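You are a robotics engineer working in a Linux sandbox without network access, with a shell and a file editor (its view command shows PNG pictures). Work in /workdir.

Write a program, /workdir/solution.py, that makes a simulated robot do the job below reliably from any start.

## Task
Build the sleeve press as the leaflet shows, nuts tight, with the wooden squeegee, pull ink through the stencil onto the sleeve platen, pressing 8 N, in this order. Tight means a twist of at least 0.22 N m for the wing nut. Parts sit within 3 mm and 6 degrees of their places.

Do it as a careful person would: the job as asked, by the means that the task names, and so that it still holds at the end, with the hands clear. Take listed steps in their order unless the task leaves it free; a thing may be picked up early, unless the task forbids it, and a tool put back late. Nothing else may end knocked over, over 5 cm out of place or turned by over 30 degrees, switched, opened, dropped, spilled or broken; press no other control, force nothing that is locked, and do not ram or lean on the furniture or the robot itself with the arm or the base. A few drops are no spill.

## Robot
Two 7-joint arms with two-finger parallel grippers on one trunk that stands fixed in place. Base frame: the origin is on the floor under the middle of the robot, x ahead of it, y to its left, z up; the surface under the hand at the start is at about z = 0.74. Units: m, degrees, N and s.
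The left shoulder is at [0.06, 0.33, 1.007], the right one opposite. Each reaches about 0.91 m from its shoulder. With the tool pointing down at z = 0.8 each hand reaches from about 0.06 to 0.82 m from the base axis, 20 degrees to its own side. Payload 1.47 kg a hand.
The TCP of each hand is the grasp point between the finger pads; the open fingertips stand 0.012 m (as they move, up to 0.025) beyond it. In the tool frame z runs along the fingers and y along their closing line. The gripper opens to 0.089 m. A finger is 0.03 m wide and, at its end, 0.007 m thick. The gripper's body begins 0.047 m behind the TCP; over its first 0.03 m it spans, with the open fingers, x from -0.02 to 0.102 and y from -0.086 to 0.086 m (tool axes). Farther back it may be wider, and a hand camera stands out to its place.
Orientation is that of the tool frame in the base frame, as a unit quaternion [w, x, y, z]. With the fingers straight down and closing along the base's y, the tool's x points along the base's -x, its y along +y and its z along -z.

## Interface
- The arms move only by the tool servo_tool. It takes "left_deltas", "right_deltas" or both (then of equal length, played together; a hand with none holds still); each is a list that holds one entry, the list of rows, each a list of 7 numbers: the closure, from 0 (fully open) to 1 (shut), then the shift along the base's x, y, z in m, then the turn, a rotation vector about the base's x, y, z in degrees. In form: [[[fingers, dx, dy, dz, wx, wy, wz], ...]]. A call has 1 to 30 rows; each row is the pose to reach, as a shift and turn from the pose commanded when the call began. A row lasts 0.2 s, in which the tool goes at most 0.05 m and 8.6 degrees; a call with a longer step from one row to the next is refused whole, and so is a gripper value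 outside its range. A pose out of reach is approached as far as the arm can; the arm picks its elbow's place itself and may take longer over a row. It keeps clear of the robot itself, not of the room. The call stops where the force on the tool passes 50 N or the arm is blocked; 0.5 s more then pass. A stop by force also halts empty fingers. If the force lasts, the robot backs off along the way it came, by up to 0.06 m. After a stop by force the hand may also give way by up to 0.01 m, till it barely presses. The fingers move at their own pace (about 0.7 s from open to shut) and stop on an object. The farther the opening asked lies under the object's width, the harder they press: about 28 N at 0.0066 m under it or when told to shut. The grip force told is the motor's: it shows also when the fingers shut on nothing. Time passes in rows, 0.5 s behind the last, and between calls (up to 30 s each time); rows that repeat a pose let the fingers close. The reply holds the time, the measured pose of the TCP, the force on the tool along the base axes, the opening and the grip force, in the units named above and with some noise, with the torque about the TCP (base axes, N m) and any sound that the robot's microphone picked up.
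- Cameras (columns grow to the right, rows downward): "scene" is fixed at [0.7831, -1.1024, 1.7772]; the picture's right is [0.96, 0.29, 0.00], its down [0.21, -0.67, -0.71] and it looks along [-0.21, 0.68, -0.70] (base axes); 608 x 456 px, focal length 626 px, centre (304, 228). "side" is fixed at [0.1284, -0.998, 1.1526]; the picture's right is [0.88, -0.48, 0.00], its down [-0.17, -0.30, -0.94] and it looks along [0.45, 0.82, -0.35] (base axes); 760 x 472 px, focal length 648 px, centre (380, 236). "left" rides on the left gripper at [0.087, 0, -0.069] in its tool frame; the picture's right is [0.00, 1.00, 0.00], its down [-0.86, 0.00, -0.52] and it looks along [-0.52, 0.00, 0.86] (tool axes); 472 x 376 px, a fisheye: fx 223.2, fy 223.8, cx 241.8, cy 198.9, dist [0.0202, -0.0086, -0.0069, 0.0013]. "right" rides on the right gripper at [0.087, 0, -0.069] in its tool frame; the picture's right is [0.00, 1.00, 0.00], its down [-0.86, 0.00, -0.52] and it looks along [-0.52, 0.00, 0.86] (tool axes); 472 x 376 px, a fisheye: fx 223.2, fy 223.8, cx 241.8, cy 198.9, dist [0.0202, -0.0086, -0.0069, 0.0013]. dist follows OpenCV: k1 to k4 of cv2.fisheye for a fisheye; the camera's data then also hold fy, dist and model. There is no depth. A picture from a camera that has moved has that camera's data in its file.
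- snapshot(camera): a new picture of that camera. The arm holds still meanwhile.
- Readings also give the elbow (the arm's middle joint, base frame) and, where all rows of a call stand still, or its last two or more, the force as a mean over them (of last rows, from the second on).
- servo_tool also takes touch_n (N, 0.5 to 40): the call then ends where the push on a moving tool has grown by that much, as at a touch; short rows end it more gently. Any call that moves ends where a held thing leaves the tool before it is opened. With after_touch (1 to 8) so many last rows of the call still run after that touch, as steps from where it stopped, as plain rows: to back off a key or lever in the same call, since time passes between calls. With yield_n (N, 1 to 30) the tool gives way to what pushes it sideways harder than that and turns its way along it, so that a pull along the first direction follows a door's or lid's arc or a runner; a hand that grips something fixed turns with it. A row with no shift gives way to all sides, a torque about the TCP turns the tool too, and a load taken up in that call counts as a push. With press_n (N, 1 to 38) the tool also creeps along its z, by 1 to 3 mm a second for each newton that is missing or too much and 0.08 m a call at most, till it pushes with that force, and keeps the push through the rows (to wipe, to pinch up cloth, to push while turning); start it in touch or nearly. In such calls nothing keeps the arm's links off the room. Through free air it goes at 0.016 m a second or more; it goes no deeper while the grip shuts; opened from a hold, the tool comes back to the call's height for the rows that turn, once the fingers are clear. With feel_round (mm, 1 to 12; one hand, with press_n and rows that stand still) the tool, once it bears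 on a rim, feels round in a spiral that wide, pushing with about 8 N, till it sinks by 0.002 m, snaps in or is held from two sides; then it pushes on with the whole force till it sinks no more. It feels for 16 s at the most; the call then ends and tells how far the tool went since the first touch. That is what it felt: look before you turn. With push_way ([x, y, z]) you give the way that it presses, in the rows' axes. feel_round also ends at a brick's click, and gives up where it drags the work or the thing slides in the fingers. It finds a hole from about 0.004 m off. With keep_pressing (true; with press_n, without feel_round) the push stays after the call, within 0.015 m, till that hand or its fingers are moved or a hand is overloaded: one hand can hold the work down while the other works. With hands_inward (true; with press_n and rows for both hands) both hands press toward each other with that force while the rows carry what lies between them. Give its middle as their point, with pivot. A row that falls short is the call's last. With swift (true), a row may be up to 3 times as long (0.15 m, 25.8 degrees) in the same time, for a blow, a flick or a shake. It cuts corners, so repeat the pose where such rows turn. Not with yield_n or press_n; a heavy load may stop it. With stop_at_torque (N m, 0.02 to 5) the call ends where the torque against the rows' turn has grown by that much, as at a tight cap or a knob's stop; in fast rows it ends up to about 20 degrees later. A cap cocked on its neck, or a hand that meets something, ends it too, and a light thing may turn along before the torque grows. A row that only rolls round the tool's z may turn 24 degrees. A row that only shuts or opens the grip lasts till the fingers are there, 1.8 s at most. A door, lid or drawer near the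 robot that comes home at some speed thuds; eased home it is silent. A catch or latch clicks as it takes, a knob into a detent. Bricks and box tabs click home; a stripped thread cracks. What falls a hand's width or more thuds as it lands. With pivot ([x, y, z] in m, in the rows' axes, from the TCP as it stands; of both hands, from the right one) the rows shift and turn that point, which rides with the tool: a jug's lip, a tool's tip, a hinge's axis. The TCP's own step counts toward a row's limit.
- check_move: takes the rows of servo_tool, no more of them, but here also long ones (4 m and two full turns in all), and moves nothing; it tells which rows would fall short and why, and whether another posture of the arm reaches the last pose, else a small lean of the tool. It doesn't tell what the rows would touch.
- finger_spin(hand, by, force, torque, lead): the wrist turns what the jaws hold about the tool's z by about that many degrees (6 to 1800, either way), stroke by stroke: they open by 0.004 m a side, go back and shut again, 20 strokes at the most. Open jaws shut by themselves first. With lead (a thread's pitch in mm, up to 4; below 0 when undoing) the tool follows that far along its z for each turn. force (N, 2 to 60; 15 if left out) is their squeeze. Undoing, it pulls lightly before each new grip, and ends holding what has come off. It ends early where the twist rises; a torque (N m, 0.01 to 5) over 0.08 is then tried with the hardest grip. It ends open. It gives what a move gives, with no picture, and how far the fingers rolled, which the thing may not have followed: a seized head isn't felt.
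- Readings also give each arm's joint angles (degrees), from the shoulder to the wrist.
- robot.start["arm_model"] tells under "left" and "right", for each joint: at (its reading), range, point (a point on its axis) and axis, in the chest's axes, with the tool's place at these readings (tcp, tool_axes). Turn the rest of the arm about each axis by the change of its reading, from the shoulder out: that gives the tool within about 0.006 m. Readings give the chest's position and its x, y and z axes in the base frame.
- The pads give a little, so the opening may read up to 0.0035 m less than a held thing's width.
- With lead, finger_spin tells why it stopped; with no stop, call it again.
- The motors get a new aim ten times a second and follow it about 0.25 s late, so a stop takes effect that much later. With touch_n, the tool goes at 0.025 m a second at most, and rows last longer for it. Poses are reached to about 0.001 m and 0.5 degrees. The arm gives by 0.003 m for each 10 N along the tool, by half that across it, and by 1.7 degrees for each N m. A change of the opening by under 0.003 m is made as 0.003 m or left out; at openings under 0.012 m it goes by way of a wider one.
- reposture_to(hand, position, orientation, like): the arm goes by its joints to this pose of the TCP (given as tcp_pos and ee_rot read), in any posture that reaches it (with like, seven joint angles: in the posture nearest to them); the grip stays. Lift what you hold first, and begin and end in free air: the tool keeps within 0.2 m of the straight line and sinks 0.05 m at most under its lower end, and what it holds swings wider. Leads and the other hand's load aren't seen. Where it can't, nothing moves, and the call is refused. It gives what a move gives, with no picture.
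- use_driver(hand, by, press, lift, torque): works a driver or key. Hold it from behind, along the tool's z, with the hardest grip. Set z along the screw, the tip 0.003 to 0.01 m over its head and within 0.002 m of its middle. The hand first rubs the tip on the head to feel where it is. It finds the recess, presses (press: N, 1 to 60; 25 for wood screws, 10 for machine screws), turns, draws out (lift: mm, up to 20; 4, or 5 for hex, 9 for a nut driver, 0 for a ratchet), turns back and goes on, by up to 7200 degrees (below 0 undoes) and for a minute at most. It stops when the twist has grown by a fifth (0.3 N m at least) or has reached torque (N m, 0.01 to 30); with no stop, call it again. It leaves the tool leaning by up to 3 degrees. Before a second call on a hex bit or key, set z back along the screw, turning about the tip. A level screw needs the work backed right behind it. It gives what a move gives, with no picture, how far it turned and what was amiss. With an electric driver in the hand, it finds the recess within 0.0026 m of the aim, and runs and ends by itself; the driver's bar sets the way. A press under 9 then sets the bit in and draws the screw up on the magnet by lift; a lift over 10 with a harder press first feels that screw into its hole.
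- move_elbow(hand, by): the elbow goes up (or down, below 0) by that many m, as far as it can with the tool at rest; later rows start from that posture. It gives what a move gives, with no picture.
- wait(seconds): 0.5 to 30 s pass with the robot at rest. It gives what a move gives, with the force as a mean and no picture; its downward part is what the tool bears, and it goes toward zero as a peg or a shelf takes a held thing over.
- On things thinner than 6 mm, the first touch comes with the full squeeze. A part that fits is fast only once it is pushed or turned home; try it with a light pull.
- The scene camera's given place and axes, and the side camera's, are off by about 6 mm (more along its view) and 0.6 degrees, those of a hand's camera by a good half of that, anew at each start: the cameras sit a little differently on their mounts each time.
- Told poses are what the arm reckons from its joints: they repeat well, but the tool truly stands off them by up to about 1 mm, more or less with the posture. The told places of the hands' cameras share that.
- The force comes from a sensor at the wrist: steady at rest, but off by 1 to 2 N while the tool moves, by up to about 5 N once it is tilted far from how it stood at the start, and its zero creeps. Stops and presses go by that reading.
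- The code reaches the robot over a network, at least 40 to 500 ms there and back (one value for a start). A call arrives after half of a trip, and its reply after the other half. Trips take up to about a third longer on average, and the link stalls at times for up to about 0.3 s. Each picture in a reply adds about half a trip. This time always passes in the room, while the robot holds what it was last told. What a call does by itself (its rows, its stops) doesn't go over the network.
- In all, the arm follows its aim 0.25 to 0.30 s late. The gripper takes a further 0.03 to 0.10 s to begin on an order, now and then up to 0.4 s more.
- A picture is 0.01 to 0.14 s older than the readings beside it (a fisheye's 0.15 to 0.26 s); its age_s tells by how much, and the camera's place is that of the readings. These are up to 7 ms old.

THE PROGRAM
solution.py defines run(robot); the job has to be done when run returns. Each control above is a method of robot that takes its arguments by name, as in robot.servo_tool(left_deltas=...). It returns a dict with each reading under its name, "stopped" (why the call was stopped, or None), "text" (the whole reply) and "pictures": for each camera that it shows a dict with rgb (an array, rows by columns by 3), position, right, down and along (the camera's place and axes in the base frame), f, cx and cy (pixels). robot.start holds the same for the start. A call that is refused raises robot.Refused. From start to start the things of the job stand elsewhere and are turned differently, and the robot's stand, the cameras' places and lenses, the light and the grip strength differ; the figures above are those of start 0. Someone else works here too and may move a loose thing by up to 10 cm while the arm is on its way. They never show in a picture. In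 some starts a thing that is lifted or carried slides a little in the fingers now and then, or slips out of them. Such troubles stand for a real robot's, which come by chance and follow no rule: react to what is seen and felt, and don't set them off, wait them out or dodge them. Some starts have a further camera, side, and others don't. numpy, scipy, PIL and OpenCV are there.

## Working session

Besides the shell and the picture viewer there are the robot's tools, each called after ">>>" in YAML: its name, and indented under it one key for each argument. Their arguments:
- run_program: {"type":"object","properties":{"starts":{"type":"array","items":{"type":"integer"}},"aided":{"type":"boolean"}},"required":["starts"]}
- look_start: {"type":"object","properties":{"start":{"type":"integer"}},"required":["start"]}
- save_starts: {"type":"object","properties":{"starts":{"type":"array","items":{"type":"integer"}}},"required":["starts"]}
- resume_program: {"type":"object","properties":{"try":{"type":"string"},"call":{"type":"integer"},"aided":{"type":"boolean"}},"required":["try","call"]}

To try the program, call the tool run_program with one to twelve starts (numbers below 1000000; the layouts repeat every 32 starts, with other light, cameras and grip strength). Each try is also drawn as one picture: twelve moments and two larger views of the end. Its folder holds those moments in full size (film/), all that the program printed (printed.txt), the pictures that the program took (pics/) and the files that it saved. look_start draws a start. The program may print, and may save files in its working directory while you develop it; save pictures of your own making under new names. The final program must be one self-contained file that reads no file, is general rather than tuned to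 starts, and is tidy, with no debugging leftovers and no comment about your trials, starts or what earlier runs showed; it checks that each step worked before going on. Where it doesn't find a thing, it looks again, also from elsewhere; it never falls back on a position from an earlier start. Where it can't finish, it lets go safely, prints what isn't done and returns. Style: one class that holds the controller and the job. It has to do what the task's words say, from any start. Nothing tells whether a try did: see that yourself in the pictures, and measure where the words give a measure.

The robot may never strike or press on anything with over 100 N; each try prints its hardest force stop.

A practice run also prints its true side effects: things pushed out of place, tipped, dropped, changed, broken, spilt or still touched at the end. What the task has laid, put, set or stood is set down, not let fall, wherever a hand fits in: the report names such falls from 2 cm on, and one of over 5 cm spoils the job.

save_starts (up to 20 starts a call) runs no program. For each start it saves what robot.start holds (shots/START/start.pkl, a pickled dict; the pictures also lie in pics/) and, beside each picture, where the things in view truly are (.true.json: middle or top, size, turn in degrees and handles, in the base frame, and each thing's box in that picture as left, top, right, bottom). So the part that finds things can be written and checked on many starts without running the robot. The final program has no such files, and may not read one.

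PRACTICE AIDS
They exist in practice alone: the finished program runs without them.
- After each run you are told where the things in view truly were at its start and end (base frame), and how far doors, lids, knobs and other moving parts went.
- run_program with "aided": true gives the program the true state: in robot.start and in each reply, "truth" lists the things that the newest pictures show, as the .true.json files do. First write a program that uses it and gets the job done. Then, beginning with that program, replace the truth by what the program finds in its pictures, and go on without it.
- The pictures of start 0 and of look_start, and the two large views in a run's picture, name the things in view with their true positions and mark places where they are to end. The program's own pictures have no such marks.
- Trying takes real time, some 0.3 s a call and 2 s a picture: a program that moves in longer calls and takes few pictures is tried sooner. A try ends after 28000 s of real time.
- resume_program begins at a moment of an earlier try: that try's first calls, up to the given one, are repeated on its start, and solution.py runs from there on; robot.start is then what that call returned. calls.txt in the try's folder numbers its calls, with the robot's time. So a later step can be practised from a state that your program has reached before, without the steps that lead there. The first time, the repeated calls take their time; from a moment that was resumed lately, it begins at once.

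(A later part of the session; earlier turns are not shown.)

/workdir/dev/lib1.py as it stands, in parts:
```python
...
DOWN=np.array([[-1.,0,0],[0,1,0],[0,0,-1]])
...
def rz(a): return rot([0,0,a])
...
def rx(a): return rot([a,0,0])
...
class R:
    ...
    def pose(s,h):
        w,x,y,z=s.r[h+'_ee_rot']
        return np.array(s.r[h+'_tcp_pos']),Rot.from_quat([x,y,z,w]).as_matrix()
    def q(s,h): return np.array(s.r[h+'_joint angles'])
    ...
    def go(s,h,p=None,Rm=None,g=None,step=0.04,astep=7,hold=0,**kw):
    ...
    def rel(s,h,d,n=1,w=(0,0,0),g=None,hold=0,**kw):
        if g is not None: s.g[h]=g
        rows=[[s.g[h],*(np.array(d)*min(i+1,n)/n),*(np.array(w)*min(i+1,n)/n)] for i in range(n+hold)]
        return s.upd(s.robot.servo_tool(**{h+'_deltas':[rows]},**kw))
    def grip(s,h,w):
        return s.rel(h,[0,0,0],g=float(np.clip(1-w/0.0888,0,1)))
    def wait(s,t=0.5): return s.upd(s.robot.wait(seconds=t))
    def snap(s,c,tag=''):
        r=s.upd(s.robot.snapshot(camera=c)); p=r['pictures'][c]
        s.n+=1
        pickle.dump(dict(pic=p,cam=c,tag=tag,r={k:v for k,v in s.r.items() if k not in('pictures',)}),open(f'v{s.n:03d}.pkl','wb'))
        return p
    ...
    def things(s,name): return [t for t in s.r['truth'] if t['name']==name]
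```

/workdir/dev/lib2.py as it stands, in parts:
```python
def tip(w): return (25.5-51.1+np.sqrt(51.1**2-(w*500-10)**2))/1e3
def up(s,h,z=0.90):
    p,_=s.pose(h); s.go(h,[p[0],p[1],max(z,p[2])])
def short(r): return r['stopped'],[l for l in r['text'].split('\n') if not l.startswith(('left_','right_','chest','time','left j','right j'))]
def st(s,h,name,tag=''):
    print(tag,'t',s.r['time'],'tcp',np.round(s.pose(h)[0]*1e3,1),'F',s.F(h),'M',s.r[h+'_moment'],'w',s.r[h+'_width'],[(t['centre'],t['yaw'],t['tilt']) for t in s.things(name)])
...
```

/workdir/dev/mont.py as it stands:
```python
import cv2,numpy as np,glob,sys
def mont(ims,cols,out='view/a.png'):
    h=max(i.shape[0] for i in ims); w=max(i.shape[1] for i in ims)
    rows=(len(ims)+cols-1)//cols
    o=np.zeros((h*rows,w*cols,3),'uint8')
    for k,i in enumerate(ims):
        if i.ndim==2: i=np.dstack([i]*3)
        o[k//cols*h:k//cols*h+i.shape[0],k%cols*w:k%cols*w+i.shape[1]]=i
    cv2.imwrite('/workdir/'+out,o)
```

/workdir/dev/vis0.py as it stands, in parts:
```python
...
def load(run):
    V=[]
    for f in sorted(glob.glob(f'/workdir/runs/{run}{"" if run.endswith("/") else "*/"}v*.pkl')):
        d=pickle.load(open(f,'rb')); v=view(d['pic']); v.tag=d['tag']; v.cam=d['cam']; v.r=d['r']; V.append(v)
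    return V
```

>>> run_program:
  starts: [20,9,12,11]
  aided: true

```text
start 20: the program ran to its end; ended at 71 s after 37 calls; force stops 0; side effects: none; picture: runs/009_start20/film.png
truly, at the start (base frame, m): rail spacer middle [0.524, -0.381, 0.761], turned 165.0 degrees; rail washer middle [0.531, -0.455, 0.762], turned -90.0 degrees; rail spacer middle [0.316, -0.41, 0.761], turned -78.0 degrees; rail washer middle [0.531, -0.511, 0.762], turned -90.0 degrees; register rail middle [0.596, -0.395, 0.762], turned -90.0 degrees; platen riser middle [0.385, -0.492, 0.761], turned 7.0 degrees; sleeve platen middle [0.471, -0.298, 0.758], turned -90.0 degrees; sleeve screen middle [0.515, 0.265, 0.769], turned -90.0 degrees; wing nut middle [0.387, -0.396, 0.76], turned -91.0 degrees; screen pad middle [0.342, 0.184, 0.767], turned -4.0 degrees; wing nut middle [0.313, -0.533, 0.76], turned 158.0 degrees; screen pad middle [0.399, 0.138, 0.767], turned 80.0 degrees; register fork middle [0.32, 0.338, 0.76], turned -66.0 degrees; wooden squeegee middle [0.511, 0.12, 0.789], turned -90.0 degrees; press base middle [0.471, -0.09, 0.783], turned -90.0 degrees; press board middle [0.471, -0.09, 0.755], turned -90.0 degrees
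truly, at the end (base frame, m): rail spacer middle [0.524, -0.381, 0.761], turned 165.0 degrees; rail washer middle [0.531, -0.455, 0.762], turned -90.0 degrees; rail spacer middle [0.316, -0.41, 0.761], turned -78.0 degrees; rail washer middle [0.531, -0.511, 0.762], turned -90.0 degrees; register rail middle [0.596, -0.395, 0.762], turned -90.0 degrees; platen riser middle [0.385, -0.504, 0.761], turned 5.0 degrees; sleeve platen middle [0.471, -0.298, 0.758], turned -90.0 degrees; sleeve screen middle [0.515, 0.265, 0.769], turned -90.0 degrees; wing nut middle [0.388, -0.393, 0.76], turned -94.0 degrees; screen pad middle [0.343, 0.186, 0.767], turned 86.0 degrees; wing nut middle [0.307, -0.53, 0.759], turned -154.0 degrees; screen pad middle [0.398, 0.138, 0.767], turned 171.0 degrees; register fork middle [0.32, 0.338, 0.76], turned -66.0 degrees; wooden squeegee middle [0.511, 0.12, 0.789], turned -90.0 degrees; red t-shirt middle [0.51, -0.787, 0.766], its own corners (two of the hem, then the upper outer ends) [[0.503, -0.805, 0.741], [0.561, -0.771, 0.741], [0.597, -0.749, 0.745], [0.437, -0.853, 0.741]], the middle of its top edge [0.625, -0.786, 0.741], 24% lying open
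--- 0 0 0.036 depth 0.007 [ 0.38300061 -0.39593019  0.77770119]
MISS right [0.0016 0.0002 0.0058] [-1.  -0.2 -0.2] [  70.7  -38.8  -88.7  152.5  -60.4   47.2 -146.7]
MISS right [ 0.0019 -0.0014  0.0046] [-1.  -0.1 -0.1] [  71.1  -37.8  -88.9  152.7  -61.3   46.6 -145.7]
open 10.7 w 0.0523 5.8 [0.387, -0.393, 0.76] -91.0 90 [-4.9 -1.9 28.8]
42 11.8 w 0.0437 4.4 [0.387, -0.392, 0.76] -93.0 91 [-1.3  5.2 13.1]
shut 13.8 w 0.0367 0.0 [0.388, -0.393, 0.76] -92.0 91 [-0.8 -0.3  3.9]
wait 15.5 w 0.0367 0.1 [0.388, -0.393, 0.76] -92.0 91 [-0.5 -0.3  3.8]
lift 16.9 w 0.0363 0.0 [0.388, -0.393, 0.76] -94.0 90 [ 0.  -0.2  0. ]
wait 22.4 w 0.0363 0.1 [0.388, -0.393, 0.76] -94.0 90 [ 0.  -0.1  0.1]
wait 33.1 w 0.0363 0.0 [0.388, -0.393, 0.76] -94.0 90 [-0.2 -0.1  0.1]
--- 0 0 0.0 depth 0.007 [ 0.31249843 -0.52829126  0.77670119]
open 45.0 w 0.0503 0.0 [0.311, -0.532, 0.759] 158.0 90 [-0.2 -0.3  0.4]
42 46.0 w 0.0425 0.1 [0.311, -0.532, 0.759] 158.0 90 [-0.2  0.   0.5]
shut 47.2 w 0.0172 28.0 [0.309, -0.53, 0.76] -178.0 93 [-3.3  0.9  2.7]
wait 48.9 w 0.0172 28.4 [0.309, -0.53, 0.76] -178.0 93 [-3.2  0.8  2.4]
lift 50.2 w 0.0172 28.2 [0.31, -0.53, 0.79] -178.0 93 [0.  0.  0.1]
wait 55.8 w 0.0172 28.2 [0.31, -0.53, 0.79] -178.0 94 [ 0.  -0.1 -0.1]
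wait 66.4 w 0.0172 28.2 [0.31, -0.53, 0.79] -178.0 94 [-0.1 -0.1  0. ]

start 9: the program ran to its end; ended at 77 s after 38 calls; force stops 0; side effects: none; picture: runs/009_start9/film.png
truly, at the start (base frame, m): rail spacer middle [0.375, -0.327, 0.761], turned 94.0 degrees; rail washer middle [0.581, -0.305, 0.762], turned -90.0 degrees; rail spacer middle [0.406, -0.13, 0.761], turned -76.0 degrees; rail washer middle [0.581, -0.361, 0.762], turned -90.0 degrees; register rail middle [0.646, -0.245, 0.762], turned -90.0 degrees; platen riser middle [0.489, -0.247, 0.761], turned -110.0 degrees; sleeve platen middle [0.521, -0.148, 0.758], turned -90.0 degrees; sleeve screen middle [0.565, 0.415, 0.769], turned -90.0 degrees; wing nut middle [0.419, -0.342, 0.76], turned 111.0 degrees; screen pad middle [0.359, 0.041, 0.767], turned -166.0 degrees; wing nut middle [0.387, -0.266, 0.76], turned 29.0 degrees; screen pad middle [0.504, 0.242, 0.767], turned 147.0 degrees; register fork middle [0.4, 0.393, 0.76], turned -143.0 degrees; wooden squeegee middle [0.363, 0.289, 0.789], turned -140.0 degrees; press base middle [0.521, 0.06, 0.783], turned -90.0 degrees; press board middle [0.521, 0.06, 0.755], turned -90.0 degrees
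truly, at the end (base frame, m): rail spacer middle [0.375, -0.327, 0.761], turned 94.0 degrees; rail washer middle [0.581, -0.305, 0.762], turned -90.0 degrees; rail spacer middle [0.406, -0.13, 0.761], turned -76.0 degrees; rail washer middle [0.581, -0.361, 0.762], turned -90.0 degrees; register rail middle [0.646, -0.245, 0.762], turned -90.0 degrees; platen riser middle [0.489, -0.247, 0.761], turned -110.0 degrees; sleeve platen middle [0.521, -0.148, 0.758], turned -90.0 degrees; sleeve screen middle [0.565, 0.415, 0.769], turned -90.0 degrees; wing nut middle [0.475, -0.332, 0.762], turned 89.0 degrees; screen pad middle [0.359, 0.038, 0.767], turned -78.0 degrees; wing nut middle [0.387, -0.244, 0.762], turned 63.0 degrees; screen pad middle [0.503, 0.241, 0.767], turned -124.0 degrees; register fork middle [0.401, 0.393, 0.76], turned -143.0 degrees; wooden squeegee middle [0.363, 0.289, 0.789], turned -140.0 degrees; press base middle [0.521, 0.06, 0.783], turned -90.0 degrees; press board middle [0.521, 0.06, 0.755], turned -90.0 degrees
--- 20 0.008 0.036 depth 0.004901452767467969 [ 0.42203822 -0.34083374  0.78134183]
open 14.7 w 0.0502 0.2 [0.475, -0.332, 0.762] 89.0 0 [ 0.  -0.3  0.2]
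42 16.1 w 0.0422 0.0 [0.475, -0.332, 0.762] 89.0 0 [ 0.  -0.3  0.4]
shut 17.2 w 0.0361 0.0 [0.475, -0.332, 0.762] 89.0 0 [-0.2 -0.5  0.2]
wait 19.0 w 0.0361 0.0 [0.475, -0.332, 0.762] 89.0 0 [ 0.1 -0.3  0.1]
lift 20.5 w 0.0361 0.1 [0.475, -0.332, 0.762] 89.0 0 [-0.1  0.1 -0.1]
wait 26.2 w 0.0361 0.0 [0.475, -0.332, 0.762] 89.0 0 [-0.1 -0.3  0.2]
wait 37.0 w 0.0361 0.2 [0.475, -0.332, 0.762] 89.0 0 [ 0.  -0.2  0.4]
--- 20 0.008 0.0 depth 0.004901452767467969 [ 0.38657775 -0.27084634  0.78134183]
open 50.0 w 0.0502 0.1 [0.385, -0.268, 0.76] 29.0 90 [ 0.  -0.1  0.1]
42 51.4 w 0.0422 0.0 [0.385, -0.268, 0.76] 29.0 90 [ 0.  -0.2 -0.1]
shut 52.5 w 0.0152 27.9 [0.383, -0.266, 0.771] 16.0 95 [-3.  -3.6  9.2]
wait 54.3 w 0.0152 27.3 [0.383, -0.266, 0.771] 16.0 95 [-2.6 -2.8  8.7]
lift 55.8 w 0.0152 28.2 [0.383, -0.265, 0.798] 16.0 95 [ 0.3 -0.3  0.3]
wait 61.5 w 0.0152 28.0 [0.383, -0.265, 0.798] 16.0 95 [ 0.2 -0.3  0.1]
wait 72.3 w 0.0152 28.2 [0.383, -0.265, 0.798] 16.0 95 [ 0.3 -0.5  0. ]

start 12: the program ran to its end; ended at 78 s after 38 calls; force stops 0; side effects: none; picture: runs/009_start12/film.png
truly, at the start (base frame, m): rail spacer middle [0.466, -0.464, 0.761], turned 90.0 degrees; rail washer middle [0.581, -0.405, 0.762], turned -90.0 degrees; rail spacer middle [0.431, -0.4, 0.761], turned 157.0 degrees; rail washer middle [0.581, -0.461, 0.762], turned -90.0 degrees; register rail middle [0.646, -0.345, 0.762], turned -90.0 degrees; platen riser middle [0.521, -0.337, 0.761], turned -90.0 degrees; sleeve platen middle [0.521, -0.248, 0.758], turned -90.0 degrees; sleeve screen middle [0.565, 0.315, 0.769], turned -90.0 degrees; wing nut middle [0.498, -0.378, 0.76], turned 10.0 degrees; screen pad middle [0.357, 0.097, 0.767], turned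 18.0 degrees; wing nut middle [0.371, -0.408, 0.76], turned -157.0 degrees; screen pad middle [0.46, 0.178, 0.767], turned 68.0 degrees; register fork middle [0.377, 0.306, 0.76], turned -96.0 degrees; wooden squeegee middle [0.371, 0.387, 0.789], turned -16.0 degrees; press base middle [0.521, -0.04, 0.783], turned -90.0 degrees; press board middle [0.521, -0.04, 0.755], turned -90.0 degrees
truly, at the end (base frame, m): rail spacer middle [0.466, -0.464, 0.761], turned 90.0 degrees; rail washer middle [0.581, -0.405, 0.762], turned -90.0 degrees; rail spacer middle [0.431, -0.4, 0.761], turned 157.0 degrees; rail washer middle [0.581, -0.461, 0.762], turned -90.0 degrees; register rail middle [0.646, -0.345, 0.762], turned -90.0 degrees; platen riser middle [0.521, -0.337, 0.761], turned -90.0 degrees; sleeve platen middle [0.521, -0.248, 0.758], turned -90.0 degrees; sleeve screen middle [0.565, 0.315, 0.769], turned -90.0 degrees; wing nut middle [0.496, -0.378, 0.76], turned 13.0 degrees; screen pad middle [0.36, 0.098, 0.767], turned 18.0 degrees; wing nut middle [0.373, -0.407, 0.76], turned -159.0 degrees; screen pad middle [0.462, 0.177, 0.767], turned -22.0 degrees; register fork middle [0.377, 0.306, 0.76], turned -96.0 degrees; wooden squeegee middle [0.371, 0.387, 0.789], turned -16.0 degrees; press base middle [0.521, -0.04, 0.783], turned -90.0 degrees; red t-shirt middle [0.56, -0.737, 0.766], its own corners (two of the hem, then the upper outer ends) [[0.553, -0.755, 0.741], [0.611, -0.721, 0.741], [0.647, -0.699, 0.745], [0.487, -0.803, 0.741]], the middle of its top edge [0.675, -0.736, 0.741], 24% lying open
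--- -45 -0.008 0.036 depth 0.002899494936611667 [ 0.50038927 -0.39155024  0.78107298]
open 12.2 w 0.05 0.0 [0.498, -0.378, 0.76] 10.0 90 [-0.6 -0.2 -0.1]
42 13.4 w 0.042 0.0 [0.498, -0.378, 0.76] 10.0 90 [-0.5 -0.1 -0.3]
shut 14.7 w 0.0376 17.0 [0.498, -0.378, 0.76] 11.0 90 [-0.7 -0.4 -0.2]
wait 16.5 w 0.0376 17.4 [0.498, -0.378, 0.76] 11.0 90 [-0.8 -0.3 -0.1]
lift 18.0 w 0.0376 16.8 [0.498, -0.377, 0.79] 11.0 90 [-0.2 -0.4 -0.6]
wait 23.6 w 0.0376 17.6 [0.498, -0.377, 0.79] 11.0 90 [-0.5 -0.3 -0.6]
wait 34.4 w 0.0376 17.7 [0.498, -0.377, 0.79] 11.0 90 [-0.2 -0.3 -0.6]
--- -45 -0.008 0.0 depth 0.002899494936611667 [ 0.36762382 -0.39433452  0.78107298]
open 51.6 w 0.0504 0.0 [0.373, -0.407, 0.76] -157.0 90 [0.5 0.4 0.1]
42 52.8 w 0.0424 0.1 [0.373, -0.407, 0.76] -157.0 90 [ 0.5  0.5 -0.3]
shut 54.4 w 0.0368 27.2 [0.374, -0.407, 0.76] -157.0 90 [ 0.5  0.5 -0.2]
wait 56.2 w 0.0368 26.9 [0.374, -0.407, 0.76] -157.0 90 [ 0.7  0.5 -0.1]
lift 57.6 w 0.0368 27.5 [0.373, -0.407, 0.79] -157.0 90 [ 0.7  0.5 -0.4]
wait 63.2 w 0.0368 27.6 [0.373, -0.407, 0.79] -157.0 90 [ 0.7  0.5 -0.6]
wait 74.1 w 0.0368 27.1 [0.373, -0.407, 0.79] -157.0 90 [ 0.8  0.4 -0.6]

start 11: the program ran to its end; ended at 84 s after 38 calls; force stops 0; side effects: none; picture: runs/009_start11/film.png
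truly, at the start (base frame, m): rail spacer middle [0.67, -0.306, 0.749], turned 86.0 degrees; rail washer middle [0.531, -0.305, 0.762], turned -90.0 degrees; rail spacer middle [0.314, -0.004, 0.761], turned 89.0 degrees; rail washer middle [0.531, -0.361, 0.762], turned -90.0 degrees; register rail middle [0.596, -0.245, 0.762], turned -90.0 degrees; platen riser middle [0.502, -0.26, 0.761], turned 88.0 degrees; sleeve platen middle [0.471, -0.148, 0.758], turned -90.0 degrees; sleeve screen middle [0.515, 0.415, 0.769], turned -90.0 degrees; wing nut middle [0.417, -0.333, 0.76], turned 85.0 degrees; screen pad middle [0.306, 0.393, 0.767], turned -107.0 degrees; wing nut middle [0.379, -0.299, 0.76], turned 105.0 degrees; screen pad middle [0.428, 0.3, 0.767], turned 145.0 degrees; register fork middle [0.441, 0.233, 0.76], turned 18.0 degrees; wooden squeegee middle [0.31, 0.249, 0.789], turned -53.0 degrees; press base middle [0.471, 0.06, 0.783], turned -90.0 degrees; press board middle [0.471, 0.06, 0.755], turned -90.0 degrees
truly, at the end (base frame, m): rail spacer middle [0.67, -0.306, 0.749], turned 86.0 degrees; rail washer middle [0.531, -0.305, 0.762], turned -90.0 degrees; rail spacer middle [0.314, -0.004, 0.761], turned 89.0 degrees; rail washer middle [0.531, -0.361, 0.762], turned -90.0 degrees; register rail middle [0.596, -0.245, 0.762], turned -90.0 degrees; platen riser middle [0.502, -0.26, 0.761], turned 88.0 degrees; sleeve platen middle [0.471, -0.148, 0.758], turned -90.0 degrees; sleeve screen middle [0.515, 0.415, 0.769], turned -90.0 degrees; wing nut middle [0.416, -0.335, 0.76], turned 85.0 degrees; screen pad middle [0.308, 0.391, 0.767], turned -37.0 degrees; wing nut middle [0.376, -0.293, 0.76], turned 104.0 degrees; screen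 pad middle [0.429, 0.301, 0.767], turned 55.0 degrees; register fork middle [0.441, 0.233, 0.76], turned 18.0 degrees; wooden squeegee middle [0.31, 0.249, 0.789], turned -53.0 degrees; red t-shirt middle [0.51, -0.637, 0.766], its own corners (two of the hem, then the upper outer ends) [[0.503, -0.655, 0.741], [0.561, -0.621, 0.741], [0.597, -0.599, 0.745], [0.437, -0.703, 0.741]], the middle of its top edge [0.625, -0.636, 0.741], 24% lying open; press base middle [0.471, 0.06, 0.783], turned -90.0 degrees
--- 0 0.0 0.033 depth 0.007 [ 0.42098478 -0.33334862  0.77770119]
open 16.8 w 0.0499 0.1 [0.417, -0.333, 0.76] 85.0 90 [-0.2 -0.2  0.2]
42 18.6 w 0.0421 0.0 [0.417, -0.333, 0.76] 85.0 90 [ 0.3 -0.1  0. ]
shut 20.1 w 0.038 18.6 [0.417, -0.332, 0.76] 85.0 90 [-1.   0.1  2.7]
wait 22.6 w 0.038 18.6 [0.417, -0.332, 0.76] 85.0 90 [-0.7  0.1  2.8]
lift 24.3 w 0.038 17.9 [0.416, -0.332, 0.789] 85.0 90 [ 0.   0.  -0.1]
wait 30.1 w 0.038 18.1 [0.416, -0.332, 0.789] 85.0 90 [ 0.1 -0.1  0. ]
wait 41.6 w 0.038 18.2 [0.416, -0.332, 0.789] 85.0 90 [-0.2  0.2 -0.3]
--- 20 0.006 0.033 depth 0.004173512298935564 [ 0.38319931 -0.29460685  0.78134183]
open 54.6 w 0.0497 0.1 [0.378, -0.296, 0.76] 105.0 90 [-0.1 -0.3  0.5]
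42 56.5 w 0.0416 0.1 [0.378, -0.296, 0.76] 105.0 90 [-0.3 -0.4  0.1]
shut 57.9 w 0.0329 0.1 [0.376, -0.294, 0.761] 101.0 93 [ 0.4 -0.4  2.7]
wait 60.2 w 0.0331 0.2 [0.376, -0.295, 0.76] 101.0 93 [-0.4 -0.6  0.9]
lift 62.0 w 0.0329 0.0 [0.377, -0.295, 0.76] 102.0 90 [-0.1 -0.3 -0.1]
wait 67.8 w 0.0329 0.0 [0.377, -0.295, 0.76] 102.0 90 [-0.3 -0.5  0.1]
wait 79.2 w 0.0329 0.1 [0.377, -0.295, 0.76] 102.0 90 [-0.4 -0.5 -0.2]
```

```bash
cd /workdir/dev; python3 -c "
from vis0 import *
L=[]
c=lambda v: cv2.resize(v.rgb[170:290,172:312,::-1],None,fx=2.2,fy=2.2,interpolation=cv2.INTER_CUBIC)
for s in (20,9,12,11):
    V=load(f'009_start{s}/')
    L+=[c(V[i]) for i in (1,2,3,5,6,7)]
    for i in (1,5): print(s,[(t['centre'],t['foot_top_z']) for t in V[i].r['truth'] if t['name']=='wing nut'])
mont(L,6)
"
```

```text
20 [([0.387, -0.393, 0.76], [0.746, 0.773]), ([0.311, -0.532, 0.759], [0.745, 0.774])]
20 [([0.388, -0.393, 0.76], [0.746, 0.773]), ([0.311, -0.532, 0.759], [0.745, 0.774])]
9 [([0.475, -0.332, 0.762], [0.752, 0.772]), ([0.385, -0.268, 0.76], [0.746, 0.773])]
9 [([0.475, -0.332, 0.762], [0.752, 0.772]), ([0.385, -0.268, 0.76], [0.746, 0.773])]
12 [([0.498, -0.378, 0.76], [0.752, 0.768]), ([0.371, -0.408, 0.76], [0.752, 0.768])]
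12 [([0.496, -0.378, 0.76], [0.746, 0.773]), ([0.373, -0.407, 0.76], [0.746, 0.773])]
11 [([0.417, -0.333, 0.76], [0.752, 0.768]), ([0.379, -0.299, 0.76], [0.752, 0.768])]
11 [([0.416, -0.335, 0.76], [0.746, 0.773]), ([0.378, -0.296, 0.76], [0.746, 0.773])]
```

View /workdir/view/a.png

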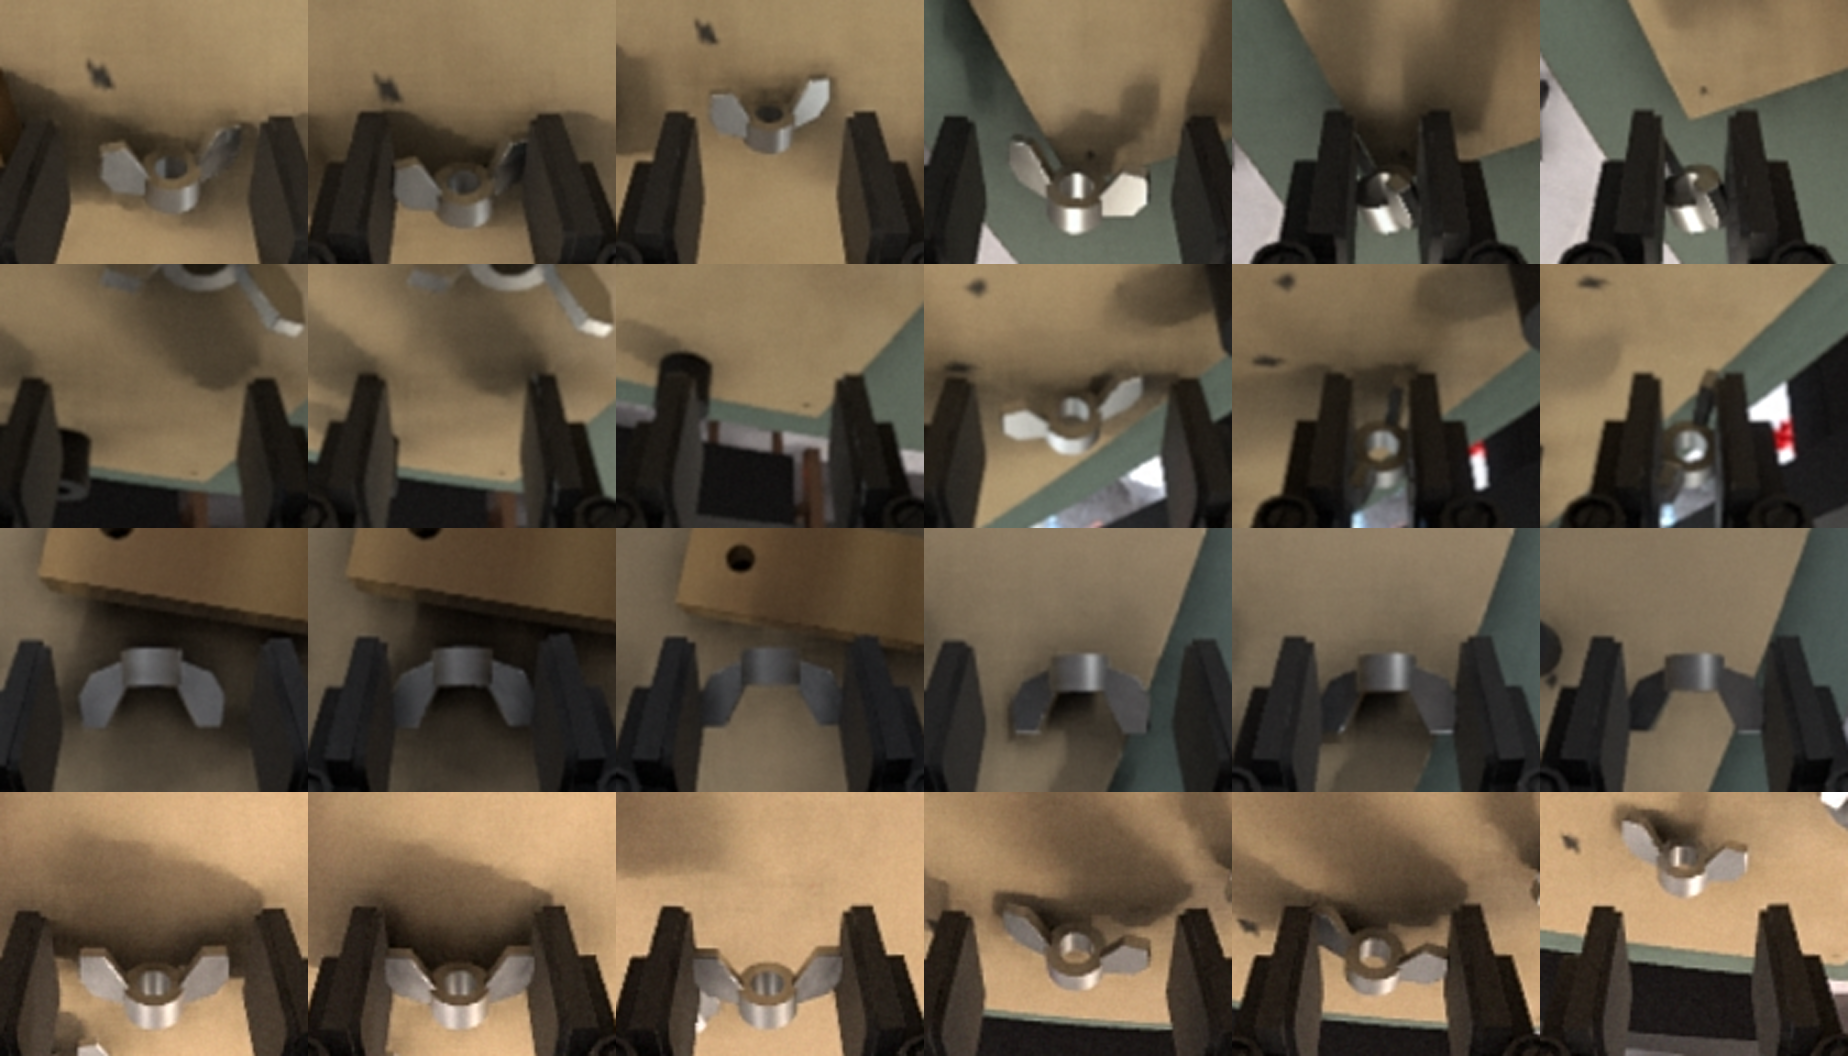

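```bash
cd /workdir
grep -n snapshot runs/008_start20/calls.txt | head -12 | tr '\n' ' '; cat > dev/e7.py <<'E'
def run(robot):
    s=R(robot); h='right'
    b=np.array([0.4714,-0.09,0.77]); V=rz(-90)@DOWN
    s.grip(h,0.048); up(s,h,0.9)
    s.go(h,[0.387,-0.39,0.9],V); s.snap(h)
    t=min(s.things('wing nut'),key=lambda u:np.linalg.norm(np.array(u['centre'])-[0.387,-0.396,0.76])); print(t)
    c=np.array(t['centre']); P=rz(t['yaw'])@rx(90); a=P[:,2]; az=np.degrees(np.arctan2(a[1],a[0]))
    Rm=rz(az+180)@DOWN
    p=c+0.008*a; p[2]=0.752+tip(0.038)
    s.go(h,p+[0,0,0.05],Rm); s.grip(h,0.044);s.go(h,p+[0,0,0.006],Rm); s.go(h,p+[0,0,0.006],Rm); s.rel(h,[0,0,-0.01],n=10,touch_n=2); print(s.pose(h)[0]-p)
    s.rel(h,[0,0,0.0008]); s.grip(h,0.033); st(s,h,'wing nut','shut'); s.snap(h,'shut')
    p=s.pose(h)[0]; bottom=c-0.010*a
    s.rel(h,[0,0,0.02],n=4); up(s,h,0.9); st(s,h,'wing nut','up')
    Rg=P.T@Rm; pg=P.T@(p-bottom); print(pg,Rg[:,2])
    want=rz(180+55-90)@rx(22); z=want@Rg[:,2]; print('tool z',z)
    goal=b+[-0.105,-0.115,0.008*np.sin(np.radians(22))]
    pp=goal+want@pg
    s.go(h,[pp[0],pp[1],0.9],want@Rg); s.go(h,pp+[0,0,0.012]); s.snap('side'); s.snap('scene'); st(s,h,'wing nut','over'); print(s.q(h))
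    s.rel(h,[0,0,-0.016],n=16,touch_n=2); print(s.pose(h)[0]-pp); st(s,h,'wing nut','down'); s.snap(h,'down')
    s.grip(h,0.055); s.wait(1); s.snap(h,'open');  st(s,h,'wing nut','open')
    s.rel(h,[0,0,0.08],n=6)
    s.go(h,[goal[0],goal[1],0.88],V); s.snap(h)
    t=min(s.things('wing nut'),key=lambda u:np.linalg.norm(np.array(u['centre'])-goal)); print(t)
    if t['tilt']>5: return
    yaw=(t['yaw']+180)%180-180
    Rm=rz(yaw)@DOWN; z=0.011+tip(0.003)
    c=np.array(t['centre'])
    s.go(h,[c[0],c[1],0.85],Rm,g=1-0.02/0.0888); s.go(h,[c[0],c[1],0.77+z],hold=1);s.go(h,[c[0],c[1],0.77+z],hold=1); s.grip(h,0); st(s,h,'wing nut','wings'); s.snap(h,'wings')
    s.rel(h,[0,0,0.07],n=6); st(s,h,'wing nut','wings up');s.snap(h,'wings')
    p=b+[0.104,-0.1053,0.044+z]
    s.go(h,p+[0,0,0.03],rz(90)@DOWN); s.go(h,p+[0,0,0.008],hold=1); s.go(h,p+[0,0,0.008],hold=1); s.snap(h,'over'); st(s,h,'wing nut','over')
    s.rel(h,[0,0,-0.016],n=16,touch_n=4); st(s,h,'wing nut','touch'); print(s.pose(h)[0]-p,s.q(h))
    r=s.rel(h,[0,0,0],n=5,press_n=6,feel_round=2); print(short(r)); st(s,h,'wing nut','feel'); print(s.pose(h)[0]-p)
    for k in range(4):
        r=s.rel(h,[0,0,0],n=8,w=[0,0,-60],press_n=4,stop_at_torque=0.25); print(short(r)); st(s,h,'wing nut','turn'); print(s.pose(h)[0]-p,s.q(h))
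    s.snap(h,'turned')
E
cat dev/lib1.py dev/lib2.py dev/e7.py > solution.py
```

```text
14:14 20.8 s snapshot 19:19 29.3 s snapshot 31:31 44.8 s snapshot 37:37 53.0 s snapshot 49:49 68.0 s snapshot 55:55 78.3 s snapshot 67:67 92.5 s snapshot 73:73 105.9 s snapshot 85:85 120.9 s snapshot 91:91 143.5 s snapshot 100:100 155.8 s snapshot 106:106 166.5 s snapshot 
```

```bash
cd /workdir && ls && wc -l dev/*.py && cat dev/lib1.py
```

```text
dev
pics
runs
shots
solution.py
start0
view
   15 dev/e1.py
   26 dev/e2.py
   27 dev/e3.py
   60 dev/e4.py
   44 dev/e5.py
   23 dev/e6.py
   36 dev/e7.py
   33 dev/lib0.py
   96 dev/lib1.py
   17 dev/lib2.py
    9 dev/mont.py
   15 dev/summ.py
   13 dev/summ2.py
    9 dev/t1.py
   23 dev/t2.py
   12 dev/t3.py
   15 dev/t4.py
  143 dev/vis0.py
  616 total
import numpy as np, cv2, os, pickle, time
from scipy.spatial.transform import Rotation as Rot
DOWN=np.array([[-1.,0,0],[0,1,0],[0,0,-1]])
def rot(v): return Rot.from_rotvec(v,degrees=True).as_matrix()
def rz(a): return rot([0,0,a])
def ry(a): return rot([0,a,0])
def rx(a): return rot([a,0,0])
def rvec(R): return Rot.from_matrix(R).as_rotvec(degrees=True)
def unit(v): return v/np.linalg.norm(v,axis=-1,keepdims=True)
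CAM=np.array([0.087,0,-0.069])
def fk(m,q):
    q=np.atleast_2d(q); n=len(q)
    R=np.tile(np.eye(3),(n,1,1)); t=np.zeros((n,3)); P=[];A=[]
    for i in range(7):
        p=np.array(m['point'][i]); a=unit(np.array(m['axis'][i]))
        P.append(R@p+t); A.append(R@a)
        Ri=Rot.from_rotvec(np.outer(q[:,i]-m['at'][i],a),degrees=True).as_matrix()
        t=t+np.einsum('nij,nj->ni',R,p-Ri@p); R=R@Ri
    o=np.array([0,0,1.007])
    return R@np.array(m['tcp'])+t+o, R@np.array(m['tool_axes']).T, np.stack(P,1)+o, np.stack(A,1)
def ik(m,p,R,q,it=20):
    q=np.array(q,float)[None]
    for k in range(it):
        p1,R1,P,A=fk(m,q)
        e=np.concatenate([p-p1,0.3*Rot.from_matrix(R@R1.transpose(0,2,1)).as_rotvec()],1)
        J=np.concatenate([np.cross(A,p1[:,None]-P),0.3*A],2).transpose(0,2,1)
        Ji=J.transpose(0,2,1)@np.linalg.inv(J@J.transpose(0,2,1)+1e-4*np.eye(6))
        d=np.zeros_like(q); d[:,2]=-0.1*np.radians(q[:,2])
        dq=np.einsum('nij,nj->ni',Ji,e-np.einsum('nij,nj->ni',J,d))+d
        q=q+np.degrees(dq*min(1,0.4/np.abs(dq).max()))
    return q[0],np.linalg.norm(e)
def swing(z):
    a=np.cross([0,0,-1.],z); s=np.linalg.norm(a)
    return np.eye(3) if s<1e-9 else rot(a/s*np.degrees(np.arctan2(s,-z[2])))
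def twist(R):
    M=swing(R[:,2]).T@R@DOWN.T
    return np.degrees(np.arctan2(M[1,0],M[0,0]))
class R:
    def __init__(s,robot):
        s.robot=robot; s.r=dict(robot.start); s.g={'left':0.,'right':0.}; s.n=0
        s.m=robot.start.get('arm_model') or pickle.load(open('/workdir/shots/0/start.pkl','rb'))['arm_model']
        for h in s.g: s.g[h]=0. if s.r[h+'_width']>0.085 else 1.
    def upd(s,r):
        s.r.update(r); return r
    def pose(s,h):
        w,x,y,z=s.r[h+'_ee_rot']
        return np.array(s.r[h+'_tcp_pos']),Rot.from_quat([x,y,z,w]).as_matrix()
    def q(s,h): return np.array(s.r[h+'_joint angles'])
    def F(s,h): return np.array(s.r[h+'_contact_force'])
    def path(s,p0,R0,p,Rm,dt,n):
        t0=twist(R0)
        return [(p0+(p-p0)*u,swing(unit(R0[:,2]*(1-u)+Rm[:,2]*u))@rz(t0+dt*u)@DOWN) for u in np.arange(1,n+1)/n]
    def go(s,h,p=None,Rm=None,g=None,step=0.04,astep=7,hold=0,**kw):
        p0,R0=s.pose(h)
        p=p0 if p is None else np.array(p,float); Rm=R0 if Rm is None else Rm
        if g is not None: s.g[h]=g
        dt=(twist(Rm)-twist(R0)+180)%360-180
        if abs(dt)>8 or np.linalg.norm(p-p0)>0.1:
            q=s.q(h)
            for pp,RR in s.path(p0,R0,p,Rm,dt,8): q,e=ik(s.m[h],pp,RR,q,3)
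            if abs(q[6])>185:
                sg=np.sign(q[6])*np.sign(s.m[h]['axis'][6][2]*-s.m[h]['tool_axes'][2][2])
                dt-=360*sg
        ang=np.degrees(np.arccos(np.clip(R0[:,2]@Rm[:,2],-1,1)))
        n=max(1,int(np.ceil(max(np.linalg.norm(p-p0)/step,(abs(dt)+ang)/astep))))
        P=s.path(p0,R0,p,Rm,dt,n); P+=[P[-1]]*hold
        for i in range(0,len(P),24):
            rows=[[s.g[h],*(a-p0),*rvec(b@R0.T)] for a,b in P[i:i+24]]
            r=s.upd(s.robot.servo_tool(**{h+'_deltas':[rows]},**kw))
            p0,R0=P[i:i+24][-1]
            if r['stopped']:
                if 'touch_n' not in kw: print('STOP',r['stopped'])
                break
        a,b=s.pose(h)
        if not r['stopped'] and (np.linalg.norm(a-p)>0.003 or np.linalg.norm(rvec(b@Rm.T))>1.5) and not kw: print('MISS',h,(a-p).round(4),rvec(b@Rm.T).round(1),s.q(h))
        return r
    def rel(s,h,d,n=1,w=(0,0,0),g=None,hold=0,**kw):
        if g is not None: s.g[h]=g
        rows=[[s.g[h],*(np.array(d)*min(i+1,n)/n),*(np.array(w)*min(i+1,n)/n)] for i in range(n+hold)]
        return s.upd(s.robot.servo_tool(**{h+'_deltas':[rows]},**kw))
    def grip(s,h,w):
        return s.rel(h,[0,0,0],g=float(np.clip(1-w/0.0888,0,1)))
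    def wait(s,t=0.5): return s.upd(s.robot.wait(seconds=t))
    def snap(s,c,tag=''):
        r=s.upd(s.robot.snapshot(camera=c)); p=r['pictures'][c]
        s.n+=1
        pickle.dump(dict(pic=p,cam=c,tag=tag,r={k:v for k,v in s.r.items() if k not in('pictures',)}),open(f'v{s.n:03d}.pkl','wb'))
        return p
    def camgo(s,h,cp,Rm,**kw):
        return s.go(h,np.array(cp)-Rm@CAM,Rm,**kw)
    def lookat(s,h,target,dist,elev,az,tag=''):
        Rm=rz(az)@ry(-(90-elev-31.1))@DOWN
        along=Rm@np.array([-0.517,0,0.856])
        r=s.camgo(h,np.array(target)-along*dist,Rm,hold=2)
        return s.snap(h,tag)
    def things(s,name): return [t for t in s.r['truth'] if t['name']==name]
```

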